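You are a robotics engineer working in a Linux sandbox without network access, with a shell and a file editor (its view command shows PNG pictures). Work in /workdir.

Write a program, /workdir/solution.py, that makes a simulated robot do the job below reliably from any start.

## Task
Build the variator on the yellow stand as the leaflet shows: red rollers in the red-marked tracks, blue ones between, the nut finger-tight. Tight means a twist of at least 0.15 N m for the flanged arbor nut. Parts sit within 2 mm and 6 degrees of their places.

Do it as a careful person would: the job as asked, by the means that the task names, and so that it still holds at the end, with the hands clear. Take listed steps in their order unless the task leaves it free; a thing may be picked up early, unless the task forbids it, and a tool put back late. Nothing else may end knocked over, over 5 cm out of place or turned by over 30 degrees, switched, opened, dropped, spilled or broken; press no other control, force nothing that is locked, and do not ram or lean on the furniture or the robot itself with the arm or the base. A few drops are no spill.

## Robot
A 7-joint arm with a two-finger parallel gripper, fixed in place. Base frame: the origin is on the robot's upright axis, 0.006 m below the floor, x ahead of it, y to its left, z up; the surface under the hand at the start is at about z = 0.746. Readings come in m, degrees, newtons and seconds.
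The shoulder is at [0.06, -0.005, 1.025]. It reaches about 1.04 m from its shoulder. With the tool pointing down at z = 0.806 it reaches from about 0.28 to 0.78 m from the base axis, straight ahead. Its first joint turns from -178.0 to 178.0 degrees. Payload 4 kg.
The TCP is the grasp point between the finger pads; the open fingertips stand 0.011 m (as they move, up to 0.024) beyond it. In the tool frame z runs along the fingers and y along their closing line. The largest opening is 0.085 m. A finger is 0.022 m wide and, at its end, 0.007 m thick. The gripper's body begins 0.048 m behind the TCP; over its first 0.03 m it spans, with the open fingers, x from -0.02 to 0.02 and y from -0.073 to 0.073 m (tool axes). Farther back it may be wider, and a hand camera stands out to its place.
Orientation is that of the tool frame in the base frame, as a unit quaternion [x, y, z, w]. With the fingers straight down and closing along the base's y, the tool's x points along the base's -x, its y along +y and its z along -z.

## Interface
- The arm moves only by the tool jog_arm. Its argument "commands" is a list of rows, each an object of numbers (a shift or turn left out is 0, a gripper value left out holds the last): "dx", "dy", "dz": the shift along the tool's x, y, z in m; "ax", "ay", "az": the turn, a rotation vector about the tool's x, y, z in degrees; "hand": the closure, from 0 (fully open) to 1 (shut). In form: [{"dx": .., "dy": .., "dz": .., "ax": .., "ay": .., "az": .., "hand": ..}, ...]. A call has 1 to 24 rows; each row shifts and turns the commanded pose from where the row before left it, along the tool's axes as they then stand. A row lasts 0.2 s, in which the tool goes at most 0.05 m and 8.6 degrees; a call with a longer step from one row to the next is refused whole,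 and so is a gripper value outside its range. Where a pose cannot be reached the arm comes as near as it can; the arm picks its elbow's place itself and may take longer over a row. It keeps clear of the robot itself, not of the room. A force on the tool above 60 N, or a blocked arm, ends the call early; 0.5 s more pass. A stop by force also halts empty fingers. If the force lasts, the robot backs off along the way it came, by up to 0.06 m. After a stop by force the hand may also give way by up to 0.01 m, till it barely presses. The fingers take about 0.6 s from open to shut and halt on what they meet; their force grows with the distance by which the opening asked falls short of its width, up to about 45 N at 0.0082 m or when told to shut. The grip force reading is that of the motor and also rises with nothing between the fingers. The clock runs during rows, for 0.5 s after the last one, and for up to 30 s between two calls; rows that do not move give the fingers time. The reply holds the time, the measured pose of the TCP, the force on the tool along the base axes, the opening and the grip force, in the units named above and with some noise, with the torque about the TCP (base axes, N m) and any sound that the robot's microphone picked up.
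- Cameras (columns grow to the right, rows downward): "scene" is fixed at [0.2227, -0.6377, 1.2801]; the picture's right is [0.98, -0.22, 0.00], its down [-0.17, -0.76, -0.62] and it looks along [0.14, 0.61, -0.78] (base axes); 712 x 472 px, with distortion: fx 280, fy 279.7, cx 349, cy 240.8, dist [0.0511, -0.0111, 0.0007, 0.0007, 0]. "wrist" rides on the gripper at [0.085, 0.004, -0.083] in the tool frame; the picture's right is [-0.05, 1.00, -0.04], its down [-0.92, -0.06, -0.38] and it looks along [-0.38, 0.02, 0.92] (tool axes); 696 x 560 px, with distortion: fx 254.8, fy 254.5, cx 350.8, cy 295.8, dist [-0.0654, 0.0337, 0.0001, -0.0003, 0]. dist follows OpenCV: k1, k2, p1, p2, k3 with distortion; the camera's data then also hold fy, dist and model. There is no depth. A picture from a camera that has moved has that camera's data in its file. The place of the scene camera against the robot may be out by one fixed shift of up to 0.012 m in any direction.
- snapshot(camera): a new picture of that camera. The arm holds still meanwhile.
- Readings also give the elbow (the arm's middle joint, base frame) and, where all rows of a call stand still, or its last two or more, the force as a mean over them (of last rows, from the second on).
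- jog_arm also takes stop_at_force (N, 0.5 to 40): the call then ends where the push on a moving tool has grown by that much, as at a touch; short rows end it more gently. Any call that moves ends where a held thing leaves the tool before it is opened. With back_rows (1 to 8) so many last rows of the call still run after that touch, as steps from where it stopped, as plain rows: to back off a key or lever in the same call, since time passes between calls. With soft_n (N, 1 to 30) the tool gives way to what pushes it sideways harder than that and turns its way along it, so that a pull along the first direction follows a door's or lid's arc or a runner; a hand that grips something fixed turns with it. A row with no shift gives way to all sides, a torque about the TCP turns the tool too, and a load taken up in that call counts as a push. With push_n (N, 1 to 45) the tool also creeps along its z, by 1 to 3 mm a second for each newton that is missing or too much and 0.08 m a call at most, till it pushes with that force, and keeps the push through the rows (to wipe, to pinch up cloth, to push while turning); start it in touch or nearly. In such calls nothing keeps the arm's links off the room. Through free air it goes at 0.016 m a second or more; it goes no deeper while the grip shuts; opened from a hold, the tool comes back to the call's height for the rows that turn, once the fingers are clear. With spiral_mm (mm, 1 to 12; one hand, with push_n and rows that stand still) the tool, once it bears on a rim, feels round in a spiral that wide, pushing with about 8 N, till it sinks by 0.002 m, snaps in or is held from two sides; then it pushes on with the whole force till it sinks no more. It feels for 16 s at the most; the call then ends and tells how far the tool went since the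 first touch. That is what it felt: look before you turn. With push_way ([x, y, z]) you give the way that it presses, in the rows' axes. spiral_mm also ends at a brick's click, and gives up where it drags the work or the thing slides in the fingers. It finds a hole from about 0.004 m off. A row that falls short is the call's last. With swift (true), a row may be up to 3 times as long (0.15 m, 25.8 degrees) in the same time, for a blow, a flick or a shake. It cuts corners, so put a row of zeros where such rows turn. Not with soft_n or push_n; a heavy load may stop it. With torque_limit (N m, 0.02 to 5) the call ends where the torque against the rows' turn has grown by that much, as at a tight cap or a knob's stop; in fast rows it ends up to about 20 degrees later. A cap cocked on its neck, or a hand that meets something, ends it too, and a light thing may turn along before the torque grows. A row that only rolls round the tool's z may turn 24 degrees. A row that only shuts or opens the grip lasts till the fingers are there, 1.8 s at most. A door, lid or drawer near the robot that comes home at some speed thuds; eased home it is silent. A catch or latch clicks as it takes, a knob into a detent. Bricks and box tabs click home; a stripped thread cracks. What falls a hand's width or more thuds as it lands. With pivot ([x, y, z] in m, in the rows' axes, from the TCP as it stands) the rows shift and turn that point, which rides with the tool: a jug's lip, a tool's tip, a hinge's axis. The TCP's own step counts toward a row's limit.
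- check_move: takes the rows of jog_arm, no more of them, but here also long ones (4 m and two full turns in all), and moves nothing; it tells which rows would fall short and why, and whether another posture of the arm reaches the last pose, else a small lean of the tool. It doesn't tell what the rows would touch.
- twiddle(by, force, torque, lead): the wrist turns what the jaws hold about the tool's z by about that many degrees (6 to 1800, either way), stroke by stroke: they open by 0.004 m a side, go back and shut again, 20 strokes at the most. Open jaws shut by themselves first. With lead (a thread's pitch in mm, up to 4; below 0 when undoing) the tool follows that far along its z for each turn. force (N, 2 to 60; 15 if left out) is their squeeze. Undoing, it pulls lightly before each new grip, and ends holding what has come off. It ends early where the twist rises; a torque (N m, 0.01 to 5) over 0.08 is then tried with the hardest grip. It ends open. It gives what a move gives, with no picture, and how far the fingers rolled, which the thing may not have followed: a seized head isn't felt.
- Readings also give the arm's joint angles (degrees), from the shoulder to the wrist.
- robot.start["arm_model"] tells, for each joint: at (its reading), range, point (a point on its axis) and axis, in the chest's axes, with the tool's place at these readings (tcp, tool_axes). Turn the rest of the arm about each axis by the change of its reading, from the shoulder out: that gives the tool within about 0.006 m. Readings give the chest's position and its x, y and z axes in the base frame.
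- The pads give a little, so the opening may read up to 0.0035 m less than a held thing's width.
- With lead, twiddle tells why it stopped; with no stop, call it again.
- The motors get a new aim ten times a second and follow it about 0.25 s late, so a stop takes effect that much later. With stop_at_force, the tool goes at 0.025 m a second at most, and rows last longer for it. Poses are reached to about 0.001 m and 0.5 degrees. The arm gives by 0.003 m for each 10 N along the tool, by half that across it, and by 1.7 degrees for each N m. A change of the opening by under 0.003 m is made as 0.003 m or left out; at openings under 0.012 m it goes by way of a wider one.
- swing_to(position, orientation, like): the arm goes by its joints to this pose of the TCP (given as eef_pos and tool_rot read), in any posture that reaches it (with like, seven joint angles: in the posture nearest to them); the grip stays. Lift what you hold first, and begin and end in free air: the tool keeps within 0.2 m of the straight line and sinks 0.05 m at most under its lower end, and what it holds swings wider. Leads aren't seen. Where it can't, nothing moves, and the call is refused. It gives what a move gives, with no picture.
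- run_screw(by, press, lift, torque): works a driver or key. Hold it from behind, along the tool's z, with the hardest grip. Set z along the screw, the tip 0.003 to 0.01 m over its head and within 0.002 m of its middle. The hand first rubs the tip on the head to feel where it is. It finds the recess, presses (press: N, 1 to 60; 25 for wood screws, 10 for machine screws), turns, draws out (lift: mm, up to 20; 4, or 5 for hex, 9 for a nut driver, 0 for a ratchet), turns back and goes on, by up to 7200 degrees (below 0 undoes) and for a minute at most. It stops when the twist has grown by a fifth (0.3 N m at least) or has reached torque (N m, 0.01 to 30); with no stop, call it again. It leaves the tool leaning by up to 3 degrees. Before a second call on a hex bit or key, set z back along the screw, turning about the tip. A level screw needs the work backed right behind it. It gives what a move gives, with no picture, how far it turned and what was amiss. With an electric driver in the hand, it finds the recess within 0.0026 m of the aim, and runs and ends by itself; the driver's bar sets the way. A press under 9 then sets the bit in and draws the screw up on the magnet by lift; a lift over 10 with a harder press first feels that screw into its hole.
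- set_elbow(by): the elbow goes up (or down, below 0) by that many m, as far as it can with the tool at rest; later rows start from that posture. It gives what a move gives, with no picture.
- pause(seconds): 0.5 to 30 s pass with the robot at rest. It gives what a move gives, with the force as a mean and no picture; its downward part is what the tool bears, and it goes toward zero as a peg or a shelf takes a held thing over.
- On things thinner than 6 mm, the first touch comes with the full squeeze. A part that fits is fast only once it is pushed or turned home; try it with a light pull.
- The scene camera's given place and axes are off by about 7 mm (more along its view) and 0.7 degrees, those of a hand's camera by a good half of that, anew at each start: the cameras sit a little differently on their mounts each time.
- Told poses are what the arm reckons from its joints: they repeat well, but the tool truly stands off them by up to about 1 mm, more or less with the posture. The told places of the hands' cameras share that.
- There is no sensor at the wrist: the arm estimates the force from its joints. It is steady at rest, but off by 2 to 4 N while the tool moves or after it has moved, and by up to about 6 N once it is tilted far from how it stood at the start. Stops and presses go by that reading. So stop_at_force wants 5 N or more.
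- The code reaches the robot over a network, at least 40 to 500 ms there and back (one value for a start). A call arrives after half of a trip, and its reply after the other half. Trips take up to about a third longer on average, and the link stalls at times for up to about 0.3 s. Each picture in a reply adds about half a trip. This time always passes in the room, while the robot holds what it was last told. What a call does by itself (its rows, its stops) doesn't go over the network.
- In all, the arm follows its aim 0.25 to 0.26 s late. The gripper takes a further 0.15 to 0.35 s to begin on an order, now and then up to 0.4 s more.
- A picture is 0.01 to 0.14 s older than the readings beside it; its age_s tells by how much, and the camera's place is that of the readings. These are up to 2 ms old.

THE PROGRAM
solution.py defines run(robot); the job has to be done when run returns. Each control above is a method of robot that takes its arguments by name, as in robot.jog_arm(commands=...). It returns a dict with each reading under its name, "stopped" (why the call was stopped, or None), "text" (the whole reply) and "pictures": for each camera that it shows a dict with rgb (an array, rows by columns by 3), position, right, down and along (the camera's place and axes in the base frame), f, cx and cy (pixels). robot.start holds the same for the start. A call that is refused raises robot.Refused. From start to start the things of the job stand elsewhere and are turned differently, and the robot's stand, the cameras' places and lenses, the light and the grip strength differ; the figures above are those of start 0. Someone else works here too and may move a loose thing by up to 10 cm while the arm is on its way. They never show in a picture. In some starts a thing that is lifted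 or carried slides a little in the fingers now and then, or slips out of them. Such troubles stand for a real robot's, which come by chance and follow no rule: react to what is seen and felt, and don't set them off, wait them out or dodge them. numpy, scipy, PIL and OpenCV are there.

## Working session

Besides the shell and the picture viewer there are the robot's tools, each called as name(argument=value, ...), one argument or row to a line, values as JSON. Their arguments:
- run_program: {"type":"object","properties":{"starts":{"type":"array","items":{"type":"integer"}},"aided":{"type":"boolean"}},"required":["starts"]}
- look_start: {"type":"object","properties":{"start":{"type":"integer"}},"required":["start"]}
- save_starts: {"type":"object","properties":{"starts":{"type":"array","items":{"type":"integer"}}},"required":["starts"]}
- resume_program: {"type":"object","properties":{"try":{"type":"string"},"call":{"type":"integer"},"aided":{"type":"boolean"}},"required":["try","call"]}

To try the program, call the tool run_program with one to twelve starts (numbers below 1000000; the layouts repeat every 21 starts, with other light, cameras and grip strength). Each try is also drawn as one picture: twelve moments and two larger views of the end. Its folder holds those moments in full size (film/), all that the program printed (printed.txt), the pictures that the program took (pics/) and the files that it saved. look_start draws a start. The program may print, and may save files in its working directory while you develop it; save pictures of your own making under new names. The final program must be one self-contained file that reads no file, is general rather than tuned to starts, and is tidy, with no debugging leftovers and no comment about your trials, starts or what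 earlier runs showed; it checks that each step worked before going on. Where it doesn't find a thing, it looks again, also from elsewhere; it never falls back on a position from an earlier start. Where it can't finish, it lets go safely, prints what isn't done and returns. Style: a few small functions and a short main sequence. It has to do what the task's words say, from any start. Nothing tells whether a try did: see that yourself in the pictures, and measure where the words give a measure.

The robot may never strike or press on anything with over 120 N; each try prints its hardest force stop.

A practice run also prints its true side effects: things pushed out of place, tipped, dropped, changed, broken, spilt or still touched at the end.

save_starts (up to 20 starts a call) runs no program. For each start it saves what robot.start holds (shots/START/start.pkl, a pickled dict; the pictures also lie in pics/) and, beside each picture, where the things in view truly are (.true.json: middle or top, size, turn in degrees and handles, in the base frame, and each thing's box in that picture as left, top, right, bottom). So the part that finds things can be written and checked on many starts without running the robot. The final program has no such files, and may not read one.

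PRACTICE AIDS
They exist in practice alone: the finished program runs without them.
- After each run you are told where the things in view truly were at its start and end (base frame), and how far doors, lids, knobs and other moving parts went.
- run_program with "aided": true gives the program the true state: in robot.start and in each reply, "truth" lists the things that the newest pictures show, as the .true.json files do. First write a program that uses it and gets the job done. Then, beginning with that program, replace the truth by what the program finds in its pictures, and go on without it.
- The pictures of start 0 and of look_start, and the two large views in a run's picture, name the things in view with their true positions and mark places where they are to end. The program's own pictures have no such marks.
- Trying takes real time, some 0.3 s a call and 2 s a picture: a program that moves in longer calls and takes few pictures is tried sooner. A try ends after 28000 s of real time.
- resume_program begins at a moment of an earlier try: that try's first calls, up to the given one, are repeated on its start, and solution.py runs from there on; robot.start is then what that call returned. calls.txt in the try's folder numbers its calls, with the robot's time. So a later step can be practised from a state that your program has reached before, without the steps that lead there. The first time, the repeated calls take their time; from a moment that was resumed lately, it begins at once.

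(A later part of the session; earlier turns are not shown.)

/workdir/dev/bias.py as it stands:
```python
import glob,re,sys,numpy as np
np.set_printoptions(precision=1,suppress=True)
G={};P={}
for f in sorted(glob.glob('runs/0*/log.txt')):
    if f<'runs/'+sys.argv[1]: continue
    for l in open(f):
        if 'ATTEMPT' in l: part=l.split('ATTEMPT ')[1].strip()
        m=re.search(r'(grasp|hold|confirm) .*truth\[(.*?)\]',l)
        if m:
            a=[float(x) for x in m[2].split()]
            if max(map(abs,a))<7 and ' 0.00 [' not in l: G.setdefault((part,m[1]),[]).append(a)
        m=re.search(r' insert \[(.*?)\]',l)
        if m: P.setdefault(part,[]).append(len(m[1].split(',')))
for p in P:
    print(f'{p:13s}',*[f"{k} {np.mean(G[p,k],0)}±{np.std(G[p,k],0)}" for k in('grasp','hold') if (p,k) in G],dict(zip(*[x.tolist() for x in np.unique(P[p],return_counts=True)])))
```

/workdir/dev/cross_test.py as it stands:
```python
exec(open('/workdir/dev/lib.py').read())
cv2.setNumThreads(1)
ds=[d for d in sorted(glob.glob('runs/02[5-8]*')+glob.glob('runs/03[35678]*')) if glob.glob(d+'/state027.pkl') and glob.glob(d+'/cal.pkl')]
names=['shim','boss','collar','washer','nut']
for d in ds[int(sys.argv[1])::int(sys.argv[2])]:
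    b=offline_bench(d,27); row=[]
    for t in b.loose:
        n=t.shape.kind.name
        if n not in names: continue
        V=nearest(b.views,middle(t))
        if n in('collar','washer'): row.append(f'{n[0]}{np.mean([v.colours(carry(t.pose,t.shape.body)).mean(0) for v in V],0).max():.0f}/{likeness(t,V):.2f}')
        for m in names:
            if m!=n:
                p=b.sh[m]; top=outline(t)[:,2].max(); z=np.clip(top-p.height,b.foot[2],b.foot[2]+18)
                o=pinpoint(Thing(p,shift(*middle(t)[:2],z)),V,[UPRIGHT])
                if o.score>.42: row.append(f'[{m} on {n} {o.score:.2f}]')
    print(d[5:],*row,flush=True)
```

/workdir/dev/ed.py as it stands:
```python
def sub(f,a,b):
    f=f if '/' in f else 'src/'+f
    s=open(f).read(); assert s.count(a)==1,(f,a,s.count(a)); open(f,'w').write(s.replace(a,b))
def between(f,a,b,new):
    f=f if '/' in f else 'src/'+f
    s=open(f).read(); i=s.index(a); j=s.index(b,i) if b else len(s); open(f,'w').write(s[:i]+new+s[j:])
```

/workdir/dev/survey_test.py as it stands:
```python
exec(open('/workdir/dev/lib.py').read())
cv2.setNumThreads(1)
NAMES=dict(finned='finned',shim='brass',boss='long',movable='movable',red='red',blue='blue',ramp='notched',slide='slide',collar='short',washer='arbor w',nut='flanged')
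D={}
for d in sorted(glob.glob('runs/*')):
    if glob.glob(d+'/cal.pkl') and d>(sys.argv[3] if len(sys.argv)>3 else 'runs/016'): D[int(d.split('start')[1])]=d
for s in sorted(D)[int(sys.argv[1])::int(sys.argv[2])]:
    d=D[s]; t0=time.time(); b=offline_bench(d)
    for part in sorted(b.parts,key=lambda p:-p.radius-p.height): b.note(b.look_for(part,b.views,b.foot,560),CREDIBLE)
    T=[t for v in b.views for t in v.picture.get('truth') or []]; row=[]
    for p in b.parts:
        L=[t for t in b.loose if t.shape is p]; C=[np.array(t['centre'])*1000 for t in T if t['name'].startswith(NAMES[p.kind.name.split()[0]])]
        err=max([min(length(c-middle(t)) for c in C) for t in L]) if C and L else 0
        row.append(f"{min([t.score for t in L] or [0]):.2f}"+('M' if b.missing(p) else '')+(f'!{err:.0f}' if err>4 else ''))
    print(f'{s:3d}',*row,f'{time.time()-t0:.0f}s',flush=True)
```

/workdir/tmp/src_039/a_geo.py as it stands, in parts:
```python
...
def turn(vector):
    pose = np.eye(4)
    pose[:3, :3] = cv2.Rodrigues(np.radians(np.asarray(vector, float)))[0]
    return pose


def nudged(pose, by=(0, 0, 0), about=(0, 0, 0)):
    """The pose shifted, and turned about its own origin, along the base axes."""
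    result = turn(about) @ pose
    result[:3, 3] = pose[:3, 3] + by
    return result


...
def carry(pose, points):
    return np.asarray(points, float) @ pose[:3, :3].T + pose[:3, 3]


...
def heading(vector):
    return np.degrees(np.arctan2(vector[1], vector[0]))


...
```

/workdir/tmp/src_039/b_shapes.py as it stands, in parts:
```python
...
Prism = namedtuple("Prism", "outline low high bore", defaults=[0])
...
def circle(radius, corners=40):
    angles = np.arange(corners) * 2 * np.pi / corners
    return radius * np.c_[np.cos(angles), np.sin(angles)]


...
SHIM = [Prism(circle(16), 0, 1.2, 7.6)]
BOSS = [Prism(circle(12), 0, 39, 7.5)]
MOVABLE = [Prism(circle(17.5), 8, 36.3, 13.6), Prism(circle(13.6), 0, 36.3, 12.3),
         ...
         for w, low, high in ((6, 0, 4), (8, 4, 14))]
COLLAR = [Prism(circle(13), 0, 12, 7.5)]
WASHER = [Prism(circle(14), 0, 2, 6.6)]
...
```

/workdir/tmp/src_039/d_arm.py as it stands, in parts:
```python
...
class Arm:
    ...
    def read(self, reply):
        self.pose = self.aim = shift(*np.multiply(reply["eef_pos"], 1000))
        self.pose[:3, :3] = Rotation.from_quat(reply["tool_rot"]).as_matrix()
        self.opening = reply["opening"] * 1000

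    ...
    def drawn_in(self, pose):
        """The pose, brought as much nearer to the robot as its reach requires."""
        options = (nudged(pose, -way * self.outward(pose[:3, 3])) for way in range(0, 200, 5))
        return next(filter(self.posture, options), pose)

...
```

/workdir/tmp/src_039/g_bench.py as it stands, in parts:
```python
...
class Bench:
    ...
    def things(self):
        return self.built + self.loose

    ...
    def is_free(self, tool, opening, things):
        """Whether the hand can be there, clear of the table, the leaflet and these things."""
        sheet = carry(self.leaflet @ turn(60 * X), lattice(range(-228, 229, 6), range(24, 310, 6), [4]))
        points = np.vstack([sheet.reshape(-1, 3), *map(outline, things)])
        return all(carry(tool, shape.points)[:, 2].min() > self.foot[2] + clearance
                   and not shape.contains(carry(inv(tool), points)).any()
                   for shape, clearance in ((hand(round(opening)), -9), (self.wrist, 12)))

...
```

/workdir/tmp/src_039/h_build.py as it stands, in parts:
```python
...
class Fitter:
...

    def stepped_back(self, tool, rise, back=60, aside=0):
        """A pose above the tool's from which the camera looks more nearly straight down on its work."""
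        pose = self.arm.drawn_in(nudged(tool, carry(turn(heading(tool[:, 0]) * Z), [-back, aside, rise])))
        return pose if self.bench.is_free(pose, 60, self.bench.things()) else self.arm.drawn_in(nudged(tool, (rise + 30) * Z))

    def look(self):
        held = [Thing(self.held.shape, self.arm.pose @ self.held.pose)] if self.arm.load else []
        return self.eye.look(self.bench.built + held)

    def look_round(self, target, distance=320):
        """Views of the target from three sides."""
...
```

```bash
cd /workdir && cat > tmp/e.py <<'EOF'
exec(open('dev/ed.py').read())
between('src/h_build.py','    def stepped_back(','    def look(self)','''    def stepped_back(self, tool, rise, back=60, aside=0):
        """A free pose above the tool's from which the camera sees its work at another angle."""
        ways = [(-back, aside, rise), (-back, -aside, rise), (0, 1.5 * aside, rise), (0, -1.5 * aside, rise)]
        for way in ways + [(0, 0, rise + 30)]:
            pose = self.arm.drawn_in(nudged(tool, carry(turn(heading(tool[:, 0]) * Z), way)))
            if self.bench.is_free(pose, 60, self.bench.things()):
                break
        return pose

''')
sub('src/b_shapes.py','BOSS = [Prism(circle(12), 0, 39, 7.5)]','BOSS = [Prism(circle(11.8), 0, 38.5, 7.4)]')
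sub('src/b_shapes.py','COLLAR = [Prism(circle(13), 0, 12, 7.5)]','COLLAR = [Prism(circle(12.7), 0, 11.8, 7.5)]')
EOF
python3 tmp/e.py; python3 dev/mk.py
```

```text
(no output)
```

run_program(
  starts=[123,127,128,131,132,133],
  aided=true,
)

```text
start 123: the program ran to its end; ended at 1117 s after 528 calls; force stops 0; side effects: none; picture: runs/040_start123/film.png
truly, at the start (base frame, m): finned drive face middle [0.797, -0.194, 0.765], turned 104.0 degrees; brass shim middle [0.356, -0.472, 0.761], turned 41.0 degrees; long sliding boss middle [0.655, -0.22, 0.77], turned 50.0 degrees; movable drive face middle [0.719, -0.294, 0.77], turned -156.0 degrees; red weight roller middle [0.345, -0.619, 0.76], turned 58.0 degrees; red weight roller middle [0.451, -0.624, 0.76], turned 0.0 degrees; blue weight roller middle [0.391, -0.555, 0.76], turned 144.0 degrees; red weight roller middle [0.323, -0.599, 0.76], turned -59.0 degrees; blue weight roller middle [0.41, -0.63, 0.76], turned -120.0 degrees; notched ramp plate middle [0.693, -0.12, 0.767], turned 74.0 degrees; slide guide middle [0.467, -0.57, 0.758], turned -44.0 degrees; slide guide middle [0.439, -0.524, 0.758], turned -136.0 degrees; slide guide middle [0.385, -0.421, 0.75], turned -93.0 degrees; short spacer collar middle [0.349, -0.69, 0.757], turned -80.0 degrees; flanged arbor nut middle [0.4, -0.498, 0.758], turned -49.0 degrees; variator arbor middle [0.569, -0.43, 0.8], turned -131.0 degrees
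truly, at the end (base frame, m): finned drive face middle [0.569, -0.431, 0.778], turned 80.0 degrees; movable drive face middle [0.569, -0.431, 0.811], turned -137.0 degrees; notched ramp plate middle [0.569, -0.431, 0.826], turned -18.0 degrees; slide guide middle [0.609, -0.443, 0.825], turned -17.0 degrees; slide guide middle [0.56, -0.39, 0.825], turned 102.0 degrees; slide guide middle [0.538, -0.459, 0.825], turned -138.0 degrees; short spacer collar middle [0.569, -0.431, 0.837], turned -58.0 degrees; arbor washer middle [0.569, -0.43, 0.844], turned -106.0 degrees; flanged arbor nut middle [0.569, -0.43, 0.85], turned -78.0 degrees; variator arbor middle [0.569, -0.43, 0.8], turned -131.0 degrees; pulley board middle [0.708, -0.205, 0.757], turned -128.0 degrees; roller board middle [0.367, -0.579, 0.753], turned -133.0 degrees; variator leaflet middle [0.77, -0.612, 0.876], turned -119.0 degrees
The variator is built and its nut is tight.

start 127: the program ran to its end; ended at 1220 s after 571 calls; force stops 0; side effects: none; picture: runs/040_start127/film.png
truly, at the start (base frame, m): finned drive face middle [0.805, -0.294, 0.768], turned -87.0 degrees; brass shim middle [0.263, -0.517, 0.764], turned 31.0 degrees; long sliding boss middle [0.569, -0.271, 0.773], turned 129.0 degrees; movable drive face middle [0.631, -0.37, 0.773], turned -128.0 degrees; red weight roller middle [0.27, -0.562, 0.763], turned -63.0 degrees; blue weight roller middle [0.328, -0.685, 0.763], turned 25.0 degrees; red weight roller middle [0.278, -0.664, 0.763], turned 46.0 degrees; blue weight roller middle [0.24, -0.619, 0.763], turned 50.0 degrees; red weight roller middle [0.357, -0.649, 0.763], turned -133.0 degrees; blue weight roller middle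 [0.417, -0.619, 0.763], turned 62.0 degrees; notched ramp plate middle [0.676, -0.194, 0.77], turned 142.0 degrees; slide guide middle [0.309, -0.461, 0.752], turned 132.0 degrees; slide guide middle [0.37, -0.565, 0.761], turned -165.0 degrees; slide guide middle [0.31, -0.603, 0.761], turned 117.0 degrees; short spacer collar middle [0.319, -0.527, 0.76], turned -51.0 degrees; arbor washer middle [0.185, -0.624, 0.764], turned -142.0 degrees
truly, at the end (base frame, m): finned drive face middle [0.5, -0.507, 0.782], turned -106.0 degrees; movable drive face middle [0.5, -0.507, 0.816], turned -156.0 degrees; notched ramp plate middle [0.5, -0.508, 0.83], turned 83.0 degrees; slide guide middle [0.461, -0.524, 0.83], turned -156.0 degrees; slide guide middle [0.535, -0.533, 0.83], turned -36.0 degrees; slide guide middle [0.505, -0.464, 0.83], turned 83.0 degrees; short spacer collar middle [0.501, -0.507, 0.842], turned -34.0 degrees; arbor washer middle [0.501, -0.507, 0.849], turned -115.0 degrees; flanged arbor nut middle [0.5, -0.507, 0.856], turned -104.0 degrees; variator arbor middle [0.5, -0.507, 0.804], turned -148.0 degrees; pulley board middle [0.656, -0.281, 0.76], turned -151.0 degrees; variator leaflet middle [0.65, -0.69, 0.878], turned -136.0 degrees; roller board middle [0.288, -0.626, 0.756], turned -126.0 degrees
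The variator is built and its nut is tight.

start 128: the program ran to its end; ended at 1090 s after 536 calls; force stops 0; side effects: none; picture: runs/040_start128/film.png
truly, at the start (base frame, m): finned drive face middle [0.788, -0.136, 0.755], turned -102.0 degrees; brass shim middle [0.173, -0.446, 0.759], turned 29.0 degrees; long sliding boss middle [0.445, -0.222, 0.769], turned -133.0 degrees; movable drive face middle [0.539, -0.302, 0.769], turned -45.0 degrees; red weight roller middle [0.304, -0.563, 0.758], turned -133.0 degrees; blue weight roller middle [0.233, -0.639, 0.758], turned -140.0 degrees; red weight roller middle [0.244, -0.604, 0.758], turned -167.0 degrees; blue weight roller middle [0.214, -0.707, 0.758], turned -73.0 degrees; red weight roller middle [0.234, -0.487, 0.758], turned 174.0 degrees; blue weight roller middle [0.16, -0.555, 0.758], turned 23.0 degrees; notched ramp plate middle [0.568, -0.141, 0.766], turned -156.0 degrees; slide guide middle [0.254, -0.552, 0.756], turned 171.0 degrees; slide guide middle [0.188, -0.576, 0.756], turned 117.0 degrees; slide guide middle [0.291, -0.519, 0.756], turned -53.0 degrees; short spacer collar middle [0.103, -0.484, 0.755], turned 101.0 degrees; arbor washer middle [0.079, -0.546, 0.759], turned -134.0 degrees
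truly, at the end (base frame, m): finned drive face middle [0.407, -0.471, 0.778], turned -142.0 degrees; movable drive face middle [0.408, -0.471, 0.813], turned -13.0 degrees; notched ramp plate middle [0.408, -0.47, 0.829], turned -134.0 degrees; slide guide middle [0.377, -0.504, 0.828], turned -133.0 degrees; slide guide middle [0.395, -0.427, 0.828], turned 107.0 degrees; slide guide middle [0.452, -0.481, 0.828], turned -13.0 degrees; short spacer collar middle [0.407, -0.471, 0.841], turned 132.0 degrees; arbor washer middle [0.407, -0.471, 0.848], turned -101.0 degrees; flanged arbor nut middle [0.407, -0.471, 0.855], turned 25.0 degrees; variator arbor middle [0.407, -0.471, 0.801], turned -132.0 degrees; pulley board middle [0.586, -0.235, 0.755], turned -127.0 degrees; variator leaflet middle [0.612, -0.586, 0.873], turned -139.0 degrees; roller board middle [0.186, -0.561, 0.751], turned -133.0 degrees
The variator is built and its nut is tight.

start 131: the program ran to its end; ended at 1427 s after 686 calls; force stops 0; side effects: none; picture: runs/040_start131/film.png
truly, at the start (base frame, m): finned drive face middle [0.803, -0.171, 0.767], turned 164.0 degrees; brass shim middle [0.27, -0.494, 0.765], turned -112.0 degrees; long sliding boss middle [0.55, -0.248, 0.774], turned -174.0 degrees; movable drive face middle [0.645, -0.283, 0.774], turned -53.0 degrees; red weight roller middle [0.388, -0.571, 0.764], turned -135.0 degrees; blue weight roller middle [0.387, -0.531, 0.764], turned -128.0 degrees; red weight roller middle [0.375, -0.632, 0.764], turned -122.0 degrees; blue weight roller middle [0.383, -0.672, 0.764], turned 109.0 degrees; red weight roller middle [0.361, -0.589, 0.764], turned -106.0 degrees; blue weight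 roller middle [0.304, -0.618, 0.764], turned -12.0 degrees; notched ramp plate middle [0.613, -0.111, 0.771], turned 31.0 degrees; slide guide middle [0.322, -0.745, 0.754], turned -158.0 degrees; slide guide middle [0.356, -0.489, 0.754], turned 79.0 degrees; slide guide middle [0.273, -0.41, 0.754], turned 64.0 degrees; short spacer collar middle [0.266, -0.604, 0.762], turned -2.0 degrees; arbor washer middle [0.204, -0.602, 0.765], turned 63.0 degrees
truly, at the end (base frame, m): finned drive face middle [0.477, -0.387, 0.782], turned 126.0 degrees; movable drive face middle [0.477, -0.388, 0.815], turned -50.0 degrees; notched ramp plate middle [0.477, -0.388, 0.829], turned 70.0 degrees; slide guide middle [0.504, -0.42, 0.829], turned -50.0 degrees; slide guide middle [0.491, -0.349, 0.829], turned 70.0 degrees; slide guide middle [0.436, -0.395, 0.829], turned -170.0 degrees; short spacer collar middle [0.477, -0.388, 0.841], turned 22.0 degrees; arbor washer middle [0.478, -0.387, 0.847], turned 92.0 degrees; flanged arbor nut middle [0.477, -0.388, 0.854], turned -15.0 degrees; variator arbor middle [0.477, -0.388, 0.804], turned -157.0 degrees; pulley board middle [0.632, -0.196, 0.761], turned -126.0 degrees; roller board middle [0.305, -0.598, 0.758], turned -123.0 degrees; variator leaflet middle [0.641, -0.623, 0.88], turned -139.0 degrees
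The variator is built and its nut is tight.

start 132: the program did not end by itself; ended at 2434 s after 1107 calls; force stops 0; side effects: the hand isn't clear of va nut; picture: runs/040_start132/film.png
truly, at the start (base frame, m): finned drive face middle [0.695, -0.235, 0.766], turned 87.0 degrees; brass shim middle [0.202, -0.533, 0.761], turned -129.0 degrees; long sliding boss middle [0.427, -0.203, 0.771], turned -169.0 degrees; movable drive face middle [0.456, -0.316, 0.771], turned -4.0 degrees; red weight roller middle [0.352, -0.647, 0.76], turned -105.0 degrees; blue weight roller middle [0.28, -0.597, 0.76], turned 51.0 degrees; red weight roller middle [0.132, -0.579, 0.76], turned -108.0 degrees; blue weight roller middle [0.294, -0.668, 0.76], turned -133.0 degrees; red weight roller middle [0.311, -0.763, 0.749], turned 140.0 degrees; blue weight roller middle [0.235, -0.684, 0.76], turned -128.0 degrees; notched ramp plate middle [0.539, -0.145, 0.768], turned -9.0 degrees; slide guide middle [0.254, -0.662, 0.758], turned 33.0 degrees; slide guide middle [0.175, -0.578, 0.758], turned 55.0 degrees; slide guide middle [0.189, -0.503, 0.758], turned 13.0 degrees; short spacer collar middle [0.243, -0.735, 0.757], turned -101.0 degrees; arbor washer middle [0.118, -0.64, 0.761], turned 48.0 degrees
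truly, at the end (base frame, m): finned drive face middle [0.404, -0.488, 0.78], turned 49.0 degrees; movable drive face middle [0.403, -0.488, 0.815], turned 22.0 degrees; notched ramp plate middle [0.404, -0.488, 0.83], turned -98.0 degrees; slide guide middle [0.317, -0.402, 0.749], turned 90.0 degrees; slide guide middle [0.369, -0.461, 0.829], turned 142.0 degrees; slide guide middle [0.189, -0.503, 0.758], turned 13.0 degrees; short spacer collar middle [0.404, -0.488, 0.842], turned -18.0 degrees; arbor washer middle [0.334, -0.501, 0.755], turned 88.0 degrees; flanged arbor nut middle [0.404, -0.488, 0.86], turned 129.0 degrees; variator arbor middle [0.404, -0.488, 0.802], turned -139.0 degrees; variator leaflet middle [0.607, -0.659, 0.875], turned -143.0 degrees; roller board middle [0.224, -0.645, 0.753], turned -128.0 degrees; pulley board middle [0.533, -0.237, 0.757], turned -142.0 degrees
SKIPPED slide guide
SKIPPED washer

start 133: the program ran to its end; ended at 1030 s after 538 calls; force stops 0; side effects: none; picture: runs/040_start133/film.png
truly, at the start (base frame, m): finned drive face middle [0.677, -0.282, 0.769], turned -111.0 degrees; brass shim middle [0.166, -0.579, 0.766], turned -125.0 degrees; long sliding boss middle [0.417, -0.362, 0.775], turned -44.0 degrees; movable drive face middle [0.532, -0.399, 0.775], turned 133.0 degrees; red weight roller middle [0.192, -0.757, 0.765], turned 75.0 degrees; blue weight roller middle [0.233, -0.662, 0.765], turned 46.0 degrees; red weight roller middle [0.17, -0.699, 0.765], turned -88.0 degrees; blue weight roller middle [0.285, -0.692, 0.765], turned -123.0 degrees; red weight roller middle [0.191, -0.672, 0.765], turned -27.0 degrees; blue weight roller middle [0.25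, -0.706, 0.765], turned -31.0 degrees; notched ramp plate middle [0.5, -0.226, 0.772], turned -164.0 degrees; slide guide middle [0.149, -0.65, 0.764], turned -29.0 degrees; slide guide middle [0.221, -0.567, 0.755], turned 137.0 degrees; slide guide middle [0.192, -0.859, 0.755], turned 152.0 degrees; short spacer collar middle [0.245, -0.615, 0.763], turned 92.0 degrees; arbor washer middle [0.076, -0.671, 0.766], turned -122.0 degrees
truly, at the end (base frame, m): finned drive face middle [0.346, -0.545, 0.784], turned 174.0 degrees; movable drive face middle [0.346, -0.545, 0.817], turned 78.0 degrees; notched ramp plate middle [0.346, -0.545, 0.831], turned -162.0 degrees; slide guide middle [0.377, -0.573, 0.83], turned -41.0 degrees; slide guide middle [0.354, -0.504, 0.83], turned 78.0 degrees; slide guide middle [0.306, -0.558, 0.83], turned -161.0 degrees; short spacer collar middle [0.346, -0.545, 0.842], turned 101.0 degrees; arbor washer middle [0.346, -0.545, 0.849], turned -96.0 degrees; flanged arbor nut middle [0.346, -0.545, 0.856], turned -21.0 degrees; variator arbor middle [0.346, -0.545, 0.805], turned -154.0 degrees; roller board middle [0.175, -0.687, 0.759], turned -134.0 degrees; pulley board middle [0.519, -0.311, 0.762], turned -126.0 degrees; variator leaflet middle [0.515, -0.805, 0.881], turned -127.0 degrees
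The variator is built and its nut is tight.
```

```bash
cd /workdir
python3 dev/sum.py 040_start132 | grep -vE " 0.00 \[|RUN_DOWN|SEEK" | cut -c1-150 | head -110
```

```text
== 040_start132
   k 0.99 stand 597
   red roller: [203] TROUBLE it is not where it was seen
   [211] look_for red roller 5s 1.09 [ 282. -845. 8.] t0
   [218] grasp red roller 1.22 [ 282. -844.7 7.8] r873 t0 truth[ 1. -0.1 0.3] t90 | tilt -30 yaw 159 w 17.4 1s
   [222] TROUBLE it cannot be built in as it is held
   [222] LAY_DOWN
   ramp plate: [358] hold [ 6.4 0.1 -5. ] [0.3 3.8 3.4] 0.30 truth[-6.1 -0.9 8.4] t0
   [391] insert [33.3, 33.5, 33.4, 33.1, 33.1, 33.3, 33.3, 33.4, 33.4, 33.3, 18.8, 21.2, 14.4, 16.0, 21.0, 19.2]
   [391] TROUBLE it does not go in
   [391] LAY_DOWN
   [406] grasp ramp plate 0.62 [ 266.3 -403. 6.2] r453 t0 truth[ 0.3 -0.6 -0.8] t0 | tilt 0 yaw -2 w 41.6 0s
   slide guide: [454] WEAK 0.90 [ 400. -443. 91.] t7
   [454] NOT CONFIRMED [-1.3 -0. 0.3] 0.17 -0.13 0.49 truth[0.8 0.1 3.8] t7 FREE 0.90 [-0.4 -0.1 3.7] lean[-6.8 1.1] yaw0.7
   [454] TROUBLE it does not lie in its seat
   [504] insert [13.6, 13.6, 14.1, 13.8, 14.0, 13.5, 13.8, 13.5, 13.7, 13.4, 13.5, 13.4, 12.2, 11.4, 10.2, 10.3]
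   [504] TROUBLE it does not go in
   [504] LAY_DOWN
   [528] face [ 0.9 -0.1 -0. ] [ 0. 0. -8.2] 0.31 err 6.2 spin -14.0
   [561] insert [11.3, 11.4, 11.4, 11.2, 11.3, 11.3, 11.2, 11.3, 11.5, 11.3, 11.5, 11.5, 11.5, 11.1, 11.4, 11.4]
   [561] TROUBLE it does not go in
   [561] LAY_DOWN
   [585] face [-0.1 -1.2 -0.3] [ 0. 0. -0.8] 0.13 err 4.0 spin -14.8
   [619] insert [11.2, 11.1, 11.3, 11.3, 11.4, 10.6, 10.3, 10.1, 10.2, 10.1, 10.1, 10.1, 10.2, 10.2, 10.4, 10.2]
   [619] TROUBLE it does not go in
   [619] LAY_DOWN
   [643] face [ 0.1 -0.2 -0.4] [ 0. 0. -5.7] 0.16 err 4.6 spin -20.4
   [677] insert [12.1, 12.4, 12.1, 12.2, 12.3, 11.3, 11.2, 11.1, 11.1, 11.0, 11.0, 11.0, 11.3, 11.1, 11.0, 11.2]
   [677] TROUBLE it does not go in
   [677] LAY_DOWN
   [701] face [-0.2 0.4 -0.3] [ 0. 0. -7.6] 0.16 err 6.2 spin -28.0
   [734] insert [12.7, 13.1, 13.0, 13.2, 12.7, 12.8, 12.8, 12.8, 12.9, 12.9, 12.0, 11.9, 11.8, 11.9, 12.1, 11.9]
   [734] TROUBLE it does not go in
   [734] LAY_DOWN
   [758] face [-0.6 0.1 -0.3] [-0. 0. -7.3] 0.25 err 6.5 spin -35.3
   [791] insert [12.8, 13.3, 12.9, 13.1, 13.1, 12.9, 13.1, 12.9, 13.0, 12.7, 12.0, 12.0, 11.7, 11.9, 12.0, 11.9]
   [791] TROUBLE it does not go in
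   [791] LAY_DOWN
   [815] face [-0. -0.1 -0.1] [-0. 0. -7.2] 0.20 err 6.7 spin -42.5
   [848] insert [13.2, 13.0, 13.1, 13.3, 13.3, 13.3, 13.1, 13.1, 12.9, 13.0, 13.1, 13.1, 12.3, 11.8, 12.7, 12.9]
   [848] TROUBLE it does not go in
   [848] LAY_DOWN
   [872] face [ 0.1 -0. -0. ] [-0. -0. -5.1] 0.14 err 6.8 spin -47.6
   [905] insert [12.8, 12.9, 12.6, 12.5, 12.5, 8.9, 8.7, 8.8, 6.5, 6.7, 6.1, 6.3, 6.1, 6.1, 6.4, 5.9]
   [905] TROUBLE it does not go in
   [905] SKIPPED slide guide
   [905] LAY_DOWN
   collar: [929] face [0.9 1.7 0.3] [-0. 0. 9.5] 0.01 err 11.3 spin -38.1
   washer: [953] TEXT swing_to ['heard: thud', 'stopped: the held thing left the tool']
   [960] look_for washer 3s 1.06 [ 334. -501. 13.] t0
   [964] TROUBLE it is not where it was seen
   [972] look_for washer 16s MISSING
   [979] look_for washer 16s MISSING
   [995] look_for washer 72s MISSING
   [995] NOT CONFIRMED [ 0.3 -0.7 0.2] 0.31 truth[-70.1 -11.4 -94.1] t0 FREE 0.45 [-0.5 -0.6 11.6] lean[-2.1 1.9] yaw0.0
   [995] WEAK 1.01 [ 334. -501. 13.] t0
   [1010] TROUBLE it is not where it was seen
   [1018] look_for washer 16s MISSING
   [1025] look_for washer 16s MISSING
   [1041] look_for washer 68s MISSING
   [1041] NOT CONFIRMED [ 0.3 -0.9 0.2] 0.41 truth[-70.2 -12.1 -94. ] t0 FREE 0.44 [-0.4 -0.5 11.7] lean[-0.2 -1.4] yaw0.0
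   [1041] WEAK 0.97 [ 334. -501. 14.] t7
   [1045] TROUBLE it is not where it was seen
   [1053] look_for washer 16s MISSING
   [1060] look_for washer 15s MISSING
   [1076] look_for washer 66s MISSING
   [1076] NOT CONFIRMED [ 0.2 -0.7 0.2] 0.40 truth[-70.1 -12.3 -94.1] t0 FREE 0.48 [-0.4 -0.7 11.5] lean[-2. -1.2] yaw0.4
   [1076] SKIPPED washer
   nut: [1092] face [-0.7 -0. 0. ] [0. 0. 1.9] 0.34 err -42.6 spin -36.2
   [1092] hold [-1.6 0. -0. ] [-0. -3. 0.] 0.81
   [1094] insert [1.8]
   [1106] WATCHDOG 3289
```

```bash
cd /workdir && ls && wc -l src/* && cat src/g_bench.py
```

```text
dev
pics
runs
shots
solution.py
src
start0
tmp
   90 src/a_geo.py
  146 src/b_shapes.py
  191 src/c_vision.py
  125 src/d_arm.py
  108 src/e_eye.py
  142 src/f_parts.py
  307 src/g_bench.py
  279 src/h_build.py
 1388 total


# ---------------------------------------------------------------- planning

# A way to take a thing; held is that thing with its pose in the tool frame.
Grasp = namedtuple("Grasp", "thing tool held width shallow usual")

# A way to lay a part down: in this rest, into which it falls when let go this far short of it.
Laying = namedtuple("Laying", "cost rest short")
BUILD_IN, VERY_EDGE = Laying(0, None, 0), 7


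def bites(hold, flat):
    """The fingers' tilts, each with how far they then stand aside of the hold and reach past it.

    A thin part that lies flat can only be pinched with their corners. In a tight place their
    very edges may serve.
    """
    if flat:
        return [(tilt, 9.1, 2.9) for tilt in (-20, 20)]
    tilts = np.r_[-30:31:5, 45]
    sin, cos = np.abs(np.sin(np.radians(tilts))) + 1e-6, np.cos(np.radians(tilts))
    asides = np.clip(11 - (hold.room - hold.depth * cos) / sin, 0, 6.5)
    depths = np.minimum(hold.depth, (hold.room - (11 - asides) * sin) / cos)
    return [*zip(tilts, asides, depths), *((tilt, VERY_EDGE, hold.depth) for tilt in (-15, -3, 3, 15))]


def grasps(thing, table):
    """All ways to take the part, with the fingers closing nearly level; a lying tube by either end."""
    part, axis, poses = thing.shape, thing.pose[:3, 2], [thing.pose]
    flat = part.height < 3 and axis[2] > 0.99 and thing.pose[2, 3] < table + 13
    right_way_up = abs(slope(axis) - length(part.kind.rests[0])) < 50
    if len(part.kind.prisms) == 1 and not right_way_up:
        poses.append(thing.pose @ shift(z=part.height) @ turn(180 * X))
    for hold, pose in product(part.kind.holds, poses):
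        width, centre = hold.width * part.size, carry(pose, hold.height * part.size * Z)
        lines = part.spins[:, :3, :3] @ hold.axis
        lines = np.unique(np.vstack([lines, -lines]).round(6), axis=0) @ pose[:3, :3].T
        for line in lines[np.abs(lines[:, 2]) < min(np.abs(lines[:, 2]).min() + 0.15, 0.55)]:
            side = unit(np.cross(axis if axis[2] > 0.7 else Z, line))
            straight = shift(*centre)
            straight[:3, :3] = np.c_[side, line, np.cross(side, line)]
            for tilt, aside, depth in bites(hold, flat):
                tool = straight @ turn(tilt * Y) @ shift(np.sign(tilt) * aside, 0, depth - fingertip(width))
                usual = right_way_up and hold is part.kind.holds[0] and aside != VERY_EDGE
                yield Grasp(thing, tool, Thing(part, inv(tool) @ pose), width, flat, usual)


def layings(kind):
    """The ways to lay such a part down, those that bring it nearest to its usual rest first."""
    return sorted((Laying(50 + 2 * abs(length(rest) - length(kind.rests[0])) + short ** 2 / 15, rest, short)
                   for rest in kind.rests if rest is not LEANING for short in (0, -15, 15, -27, 27)),
                  key=lambda laying: laying.cost)


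def sits_in(thing, seat):
    """Whether the thing lies in this seat, as nearly as a picture can tell."""
    by = middle(thing) - middle(Thing(thing.shape, seat))
    return length(by[:2]) < 5 and by[2] < 2.2 and thing.pose[:3, 2] @ seat[:3, 2] > 0.98


class Bench:
    """What is known to be on the table, and which moves that leaves room for."""

    def __init__(self, eye):
        self.arm, self.wrist = eye.arm, Shape(WRIST)
        stand, self.views = survey(eye)
        self.foot, self.size = stand.pose[:3, 3], stand.shape.size
        self.leaflet = find_leaflet(self.views, self.foot, self.arm.outward(self.foot))
        self.parts = [Part(kind, self.size) for kind in KINDS]
        self.built, self.loose, self.bumps, self.blanks = [stand], [], [], []
        self.face = self.red_track = None
        for part in sorted(self.parts, key=lambda part: -part.radius - part.height):
            self.note(self.look_for(part, self.views, self.foot, 560), CREDIBLE)

    def things(self):
        return self.built + self.loose

    def missing(self, part):
        return sum(thing.shape is part for thing in self.things()) < part.kind.count

    def spots(self, centre, radius):
        """Where a part may lie about this place: on the table, a board, a peg or a large thing."""
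        table = self.foot[2]
        layers = [around(centre, radius, 2, table + np.array([0, 9, 18]))]
        layers += [around(middle(thing), 60, 2, np.arange(table + 27, outline(thing)[:, 2].max(), 9))
                   for thing in self.built[:1] + self.loose
                   if is_large(thing.shape) and length((middle(thing) - centre)[:2]) < radius + 60]
        spots = np.vstack([layer.reshape(-1, 3) for layer in layers])
        across, behind = (spots @ axis[:3] + axis[3] for axis in inv(self.leaflet)[:2])
        return spots[(np.abs(behind + 170) < 330) & ((np.abs(across) > 215) | (behind < 0))]

    def plausibility(self, thing):
        """A sighting's score, less if it lies on something known or where a close look showed nothing.

        It is nil inside the table or another thing, and in mid air.
        """
        centre, height = middle(thing), outline(thing)[:, 2].min() - self.foot[2]
        score = thing.score if height < 28 else 0
        for others, axes in ((self.built, 3), (self.loose, 2)):
            for other in others:
                gap = middle(other) - centre
                if height < -6 or length(gap[:axes]) < min(thing.shape.radius, other.shape.radius, 15):
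                    return 0
                if length(gap[:2]) < other.shape.radius:
                    score = 0.75 * thing.score
        return score * 0.85 ** sum(length(centre - blank) < 12 for blank in self.blanks)

    def is_mistaken(self, thing, views):
        """Whether another of the small rings, which look alike from above, fits this sighting better."""
        part, rings = thing.shape, [other for other in self.parts if other.kind.count == 1 and not is_large(other)]
        rivals = (refined(Thing(other, thing.pose @ shift(z=part.height - other.height)), views, LEVEL)
                  for other in rings if other is not part)
        return part in rings and max(map(self.plausibility, rivals)) > self.plausibility(thing)

    def note(self, sightings, least):
        """Take the best of these sightings for the parts that are missing."""
        for thing in sorted(sightings, key=self.plausibility, reverse=True):
            if self.missing(thing.shape) and self.plausibility(thing) > least:
                self.loose.append(thing)

    def look_for(self, part, views, centre, radius, seats=()):
        """Sightings of such parts about this place, other than in these seats; the clear ones are noted."""
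        spots, sightings = self.spots(centre, radius), []
        for rest in part.kind.rests:
            if self.missing(part):
                roughs = candidates(part, views, spots, part.aspects(rest, 20), 30)
                roughs = sorted(roughs, key=self.plausibility, reverse=True)[:4 + 2 * part.kind.count]
                found = [pinpoint(rough, views, [rest]) for rough in roughs]
                sightings += [thing for thing in found if not any(sits_in(thing, seat) for seat in seats)
                              and sum(view.shows(outline(thing), part).mean() for view in views) > 1.2
                              and not self.is_mistaken(thing, nearest(views, middle(thing)))]
                self.note(sightings, CERTAIN)
        return sightings

    def forget(self, thing):
        self.loose = [other for other in self.loose if other is not thing]

    def overhangs(self, thing):
        """Whether the part lies on a board with its middle out over the edge."""
        def ground(centre, radius):
            ring = centre + np.c_[circle(radius, 40), np.zeros(40)]
            return np.median([tone(view.colours(ring))[:, :2] for view in nearest(self.views, centre)], 0)

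        foot = np.r_[middle(thing)[:2], outline(thing)[:, 2].min()]
        bare = length(ground(foot, 22) - np.median(ground(self.foot, 110), 0)) < 0.12
        return foot[2] > self.foot[2] + 5 and 0.46 < bare.mean() < 0.9

    def register(self, views):
        """Bring the poses of the built parts into line with these close views."""
        def moved(by):
            return [Thing(thing.shape, nudged(thing.pose, by)) for thing in self.built]

        def scene(by):
            return [(view, thing) for view in views for thing in moved(by) if is_large(thing.shape)]

        self.built = moved(fit(scene, (1, 1, 1)))

    def follow_spin(self, views):
        """See how far the movable face, with all that is on it, has spun about the arbor."""
        def spun_by(angle, things):
            spin = shift(*self.foot) @ turn(angle * Z) @ shift(*-self.foot)
            return [Thing(thing.shape, spin @ thing.pose) for thing in things]

        upper = self.built[self.face:]
        marks = [thing for thing in upper if thing.shape.kind.name in ("ramp plate", "slide guide")] or upper[:1]
        angle = max(range(-15, 16), key=lambda by: sum(likeness(mark, views) for mark in spun_by(by, marks)))
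        face, *others = spun_by(angle, upper)
        self.built[self.face:] = refined(face, views, (1, 1, 0.5, 0.01, 0.01, 0.5)), *others

    def add(self, thing, views):
        """Count the part as built in. The movable face shows which tracks are marked red."""
        def redness(angle):
            marks = carry(thing.pose, [self.size * carry(turn((angle + third) * Z), [38, 0, 12])
                                       for third in (0, 120, 240)])
            return sum(tone(view.colours(marks))[:, 0].sum() for view in views)

        if thing.shape.kind.prisms is MOVABLE:
            self.face, self.red_track = len(self.built), max((30, 90), key=redness)
        self.built.append(thing)

    def confirm(self, part, seats, views, least=FAINT):
        """Whether the views show such a part in one of these seats; if so, it counts as built in."""
        angles = range(0, part.kind.period if part.kind.name in ("movable face", "nut") else 1, 5)
        for seat in seats:
            home = best_spin(Thing(part, seat), views, angles, (2, 2, 0.3, 0.1, 0.1, 3))
            spots = around(seat[:3, 3], 4, 1, seat[2, 3] + np.arange(12))
            free = leaning(*candidates(part, views, spots, [attitude(home.pose)]), views)
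            if home.score > least and (sits_in(free, seat) or free.score < home.score + 0.1):
                self.add(home, views)
                return True
            self.note([free], CREDIBLE)
        return False

    def seats(self, part, held=False):
        """The vacant poses for the part in the variator; a held roller keeps the fingers off the hub."""
        kind, size = part.kind, self.size
        if kind.count == 1 and kind.prisms is not RAMP:
            pose = self.built[0].pose @ shift(z=kind.seat * size)
            if kind.prisms is MOVABLE:
                pose[:2, 3] = middle(self.built[-1])[:2]
            return [pose]
        if self.face is None:
            return []
        face = self.built[self.face]
        pose = face.pose @ shift(z=(kind.seat - face.shape.kind.seat) * size)
        if kind.prisms is RAMP:
            return [pose]
        if kind.prisms is GUIDE:
            ways = [shift(45.4 * size)]
        else:
            track = turn((self.red_track + (0 if kind.name == "red roller" else 60)) * Z)
            ways = [track @ shift((26.3 + 2.5 * held) * size) @ turn(side * X) @ shift(z=-7 * size) for side in (90, -90)]
        seats = [Thing(part, pose @ turn(third * Z) @ way) for third in (0, 120, 240) for way in ways]
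        taken = [middle(thing) for thing in self.built if thing.shape is part]
        return [seat.pose for seat in seats if all(length(middle(seat) - place) > 20 for place in taken)]

    def clearings(self, part):
        """Plain, empty places beside the stand, the best first."""
        def clutter(spot):
            patch = around(spot, part.radius + 14, 2, [spot[2] + 5])
            edges = [length(sample(v.slant, v.pixels(patch))).mean() for v in nearest(self.views, spot)]
            return np.mean(edges) + sum(length(middle(thing) - spot) < thing.shape.radius + part.radius + 35
                                        for thing in self.loose)

        spots = self.foot + np.c_[circle(110 + part.radius, 24), np.zeros(24)]
        return sorted(spots[np.abs(length((spots - self.arm.shoulder)[:, :2]) - 510) < 170], key=clutter)[:3]

    def is_free(self, tool, opening, things):
        """Whether the hand can be there, clear of the table, the leaflet and these things."""
        sheet = carry(self.leaflet @ turn(60 * X), lattice(range(-228, 229, 6), range(24, 310, 6), [4]))
        points = np.vstack([sheet.reshape(-1, 3), *map(outline, things)])
        return all(carry(tool, shape.points)[:, 2].min() > self.foot[2] + clearance
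                   and not shape.contains(carry(inv(tool), points)).any()
                   for shape, clearance in ((hand(round(opening)), -9), (self.wrist, 12)))

    def ways(self, goals, held, slant, rise, things):
        """Tool poses that put the held part in one of these poses from this height, the best first."""
        tools = (np.reshape(goals, (-1, 1, 4, 4)) @ held.shape.spins @ inv(held.pose)).reshape(-1, 4, 4)
        tools = tools[(slope(-tools[:, :3, 2]) < slant) & (np.abs(tools[:, 2, 1]) < 0.12)]
        return (tool for tool in sorted(tools, key=self.arm.effort)
                if self.arm.reaches(tool) and self.arm.reaches(nudged(tool, rise * Z))
                and self.is_free(tool, 40, things))

    def headroom(self, part):
        """How far over its seat the part is clear of the arbor."""
        return self.built[0].shape.height - part.kind.seat * self.size + (18 if part.kind.prisms is ROLLER else 12)

    def way_to_seat(self, held):
        part = held.shape
        return next(self.ways(self.seats(part, True), held, part.kind.slant, self.headroom(part), []), None)

    def ways_to_table(self, held, laying, spots):
        """Tool poses that lay the held part down in this way, each with the part as it then lies."""
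        fallen = Thing(held.shape, nudged(held.pose, about=laying.short * Y))
        for spot, pose in product(spots, held.shape.aspects(laying.rest, 45)):
            for tool in islice(self.ways([shift(*spot + 4 * Z) @ pose], fallen, 52, 30, self.things()), 1):
                yield tool, Thing(held.shape, tool @ fallen.pose)

    def way_to_table(self, held, taken):
        """Of the best ways to lay the held part down, that which suits the next grasp.

        Where none does, it is the one least like the ways it lay when it was taken in these grasps.
        """
        def cost(way):
            tool, laid = way
            novelty = min(length(difference(laid.pose, grasp.thing.pose)[1]) for grasp in taken)
            return self.arm.effort(tool) + next(self.plans([laid]), [2000])[0] * (1 - novelty / 1000)

        spots = self.clearings(held.shape)
        ways = (list(self.ways_to_table(held, laying, spots)) for laying in layings(held.shape.kind))
        return min(next(filter(None, ways), []), key=cost, default=None)

    def can_take(self, grasp, neighbours):
        """Whether the hand can come to the part and close on it, clear of these other things."""
        others = [thing for thing in neighbours if thing is not grasp.thing]
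        return (self.arm.reaches(grasp.tool) and self.arm.reaches(nudged(grasp.tool, 30 * Z))
                and self.is_free(grasp.tool, grasp.width + 4, [grasp.thing])
                and all(self.is_free(grasp.tool, grasp.width + play, others) for play in (7, -2)))

    def serves(self, grasp, laying, spots):
        """Whether a part so taken can be built in, or laid down in this way."""
        if laying is BUILD_IN:
            return grasp.usual and self.way_to_seat(grasp.held) is not None
        return any(self.ways_to_table(grasp.held, laying, spots))

    def plans(self, things, like=None):
        """Costs and grasps, the best first, to build in one of these like parts or else to lay it down better."""
        def cost(grasp):
            change = 0 if like is None else length(difference(grasp.tool, like.tool)[1])
            bumps = carry(inv(grasp.tool), np.reshape(self.bumps, (-1, 3)))
            return self.arm.effort(grasp.tool) + change / 10 + 15 * hand(round(grasp.width + 7)).contains(bumps).sum()

        part, spots = things[0].shape, self.clearings(things[0].shape)
        options = [grasp for thing in things for grasp in grasps(thing, self.foot[2])]
        aims = [BUILD_IN, *layings(part.kind)]
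        costs = np.add.outer([cost(grasp) for grasp in options], [aim.cost for aim in aims])
        for neighbours, risk in ((self.things(), 0), ([], 500)):
            can_take = lru_cache(None)(lambda number: self.can_take(options[number], neighbours))
            for number, aim in zip(*np.unravel_index(costs.argsort(None), costs.shape)):
                if can_take(number) and self.serves(options[number], aims[aim], spots):
                    yield costs[number, aim] + risk, options[number]

    def choose_grasp(self, things, like=None):
        for _, grasp in self.plans(things, like):
            return grasp
        raise NoWay("there is no way to take it")
```

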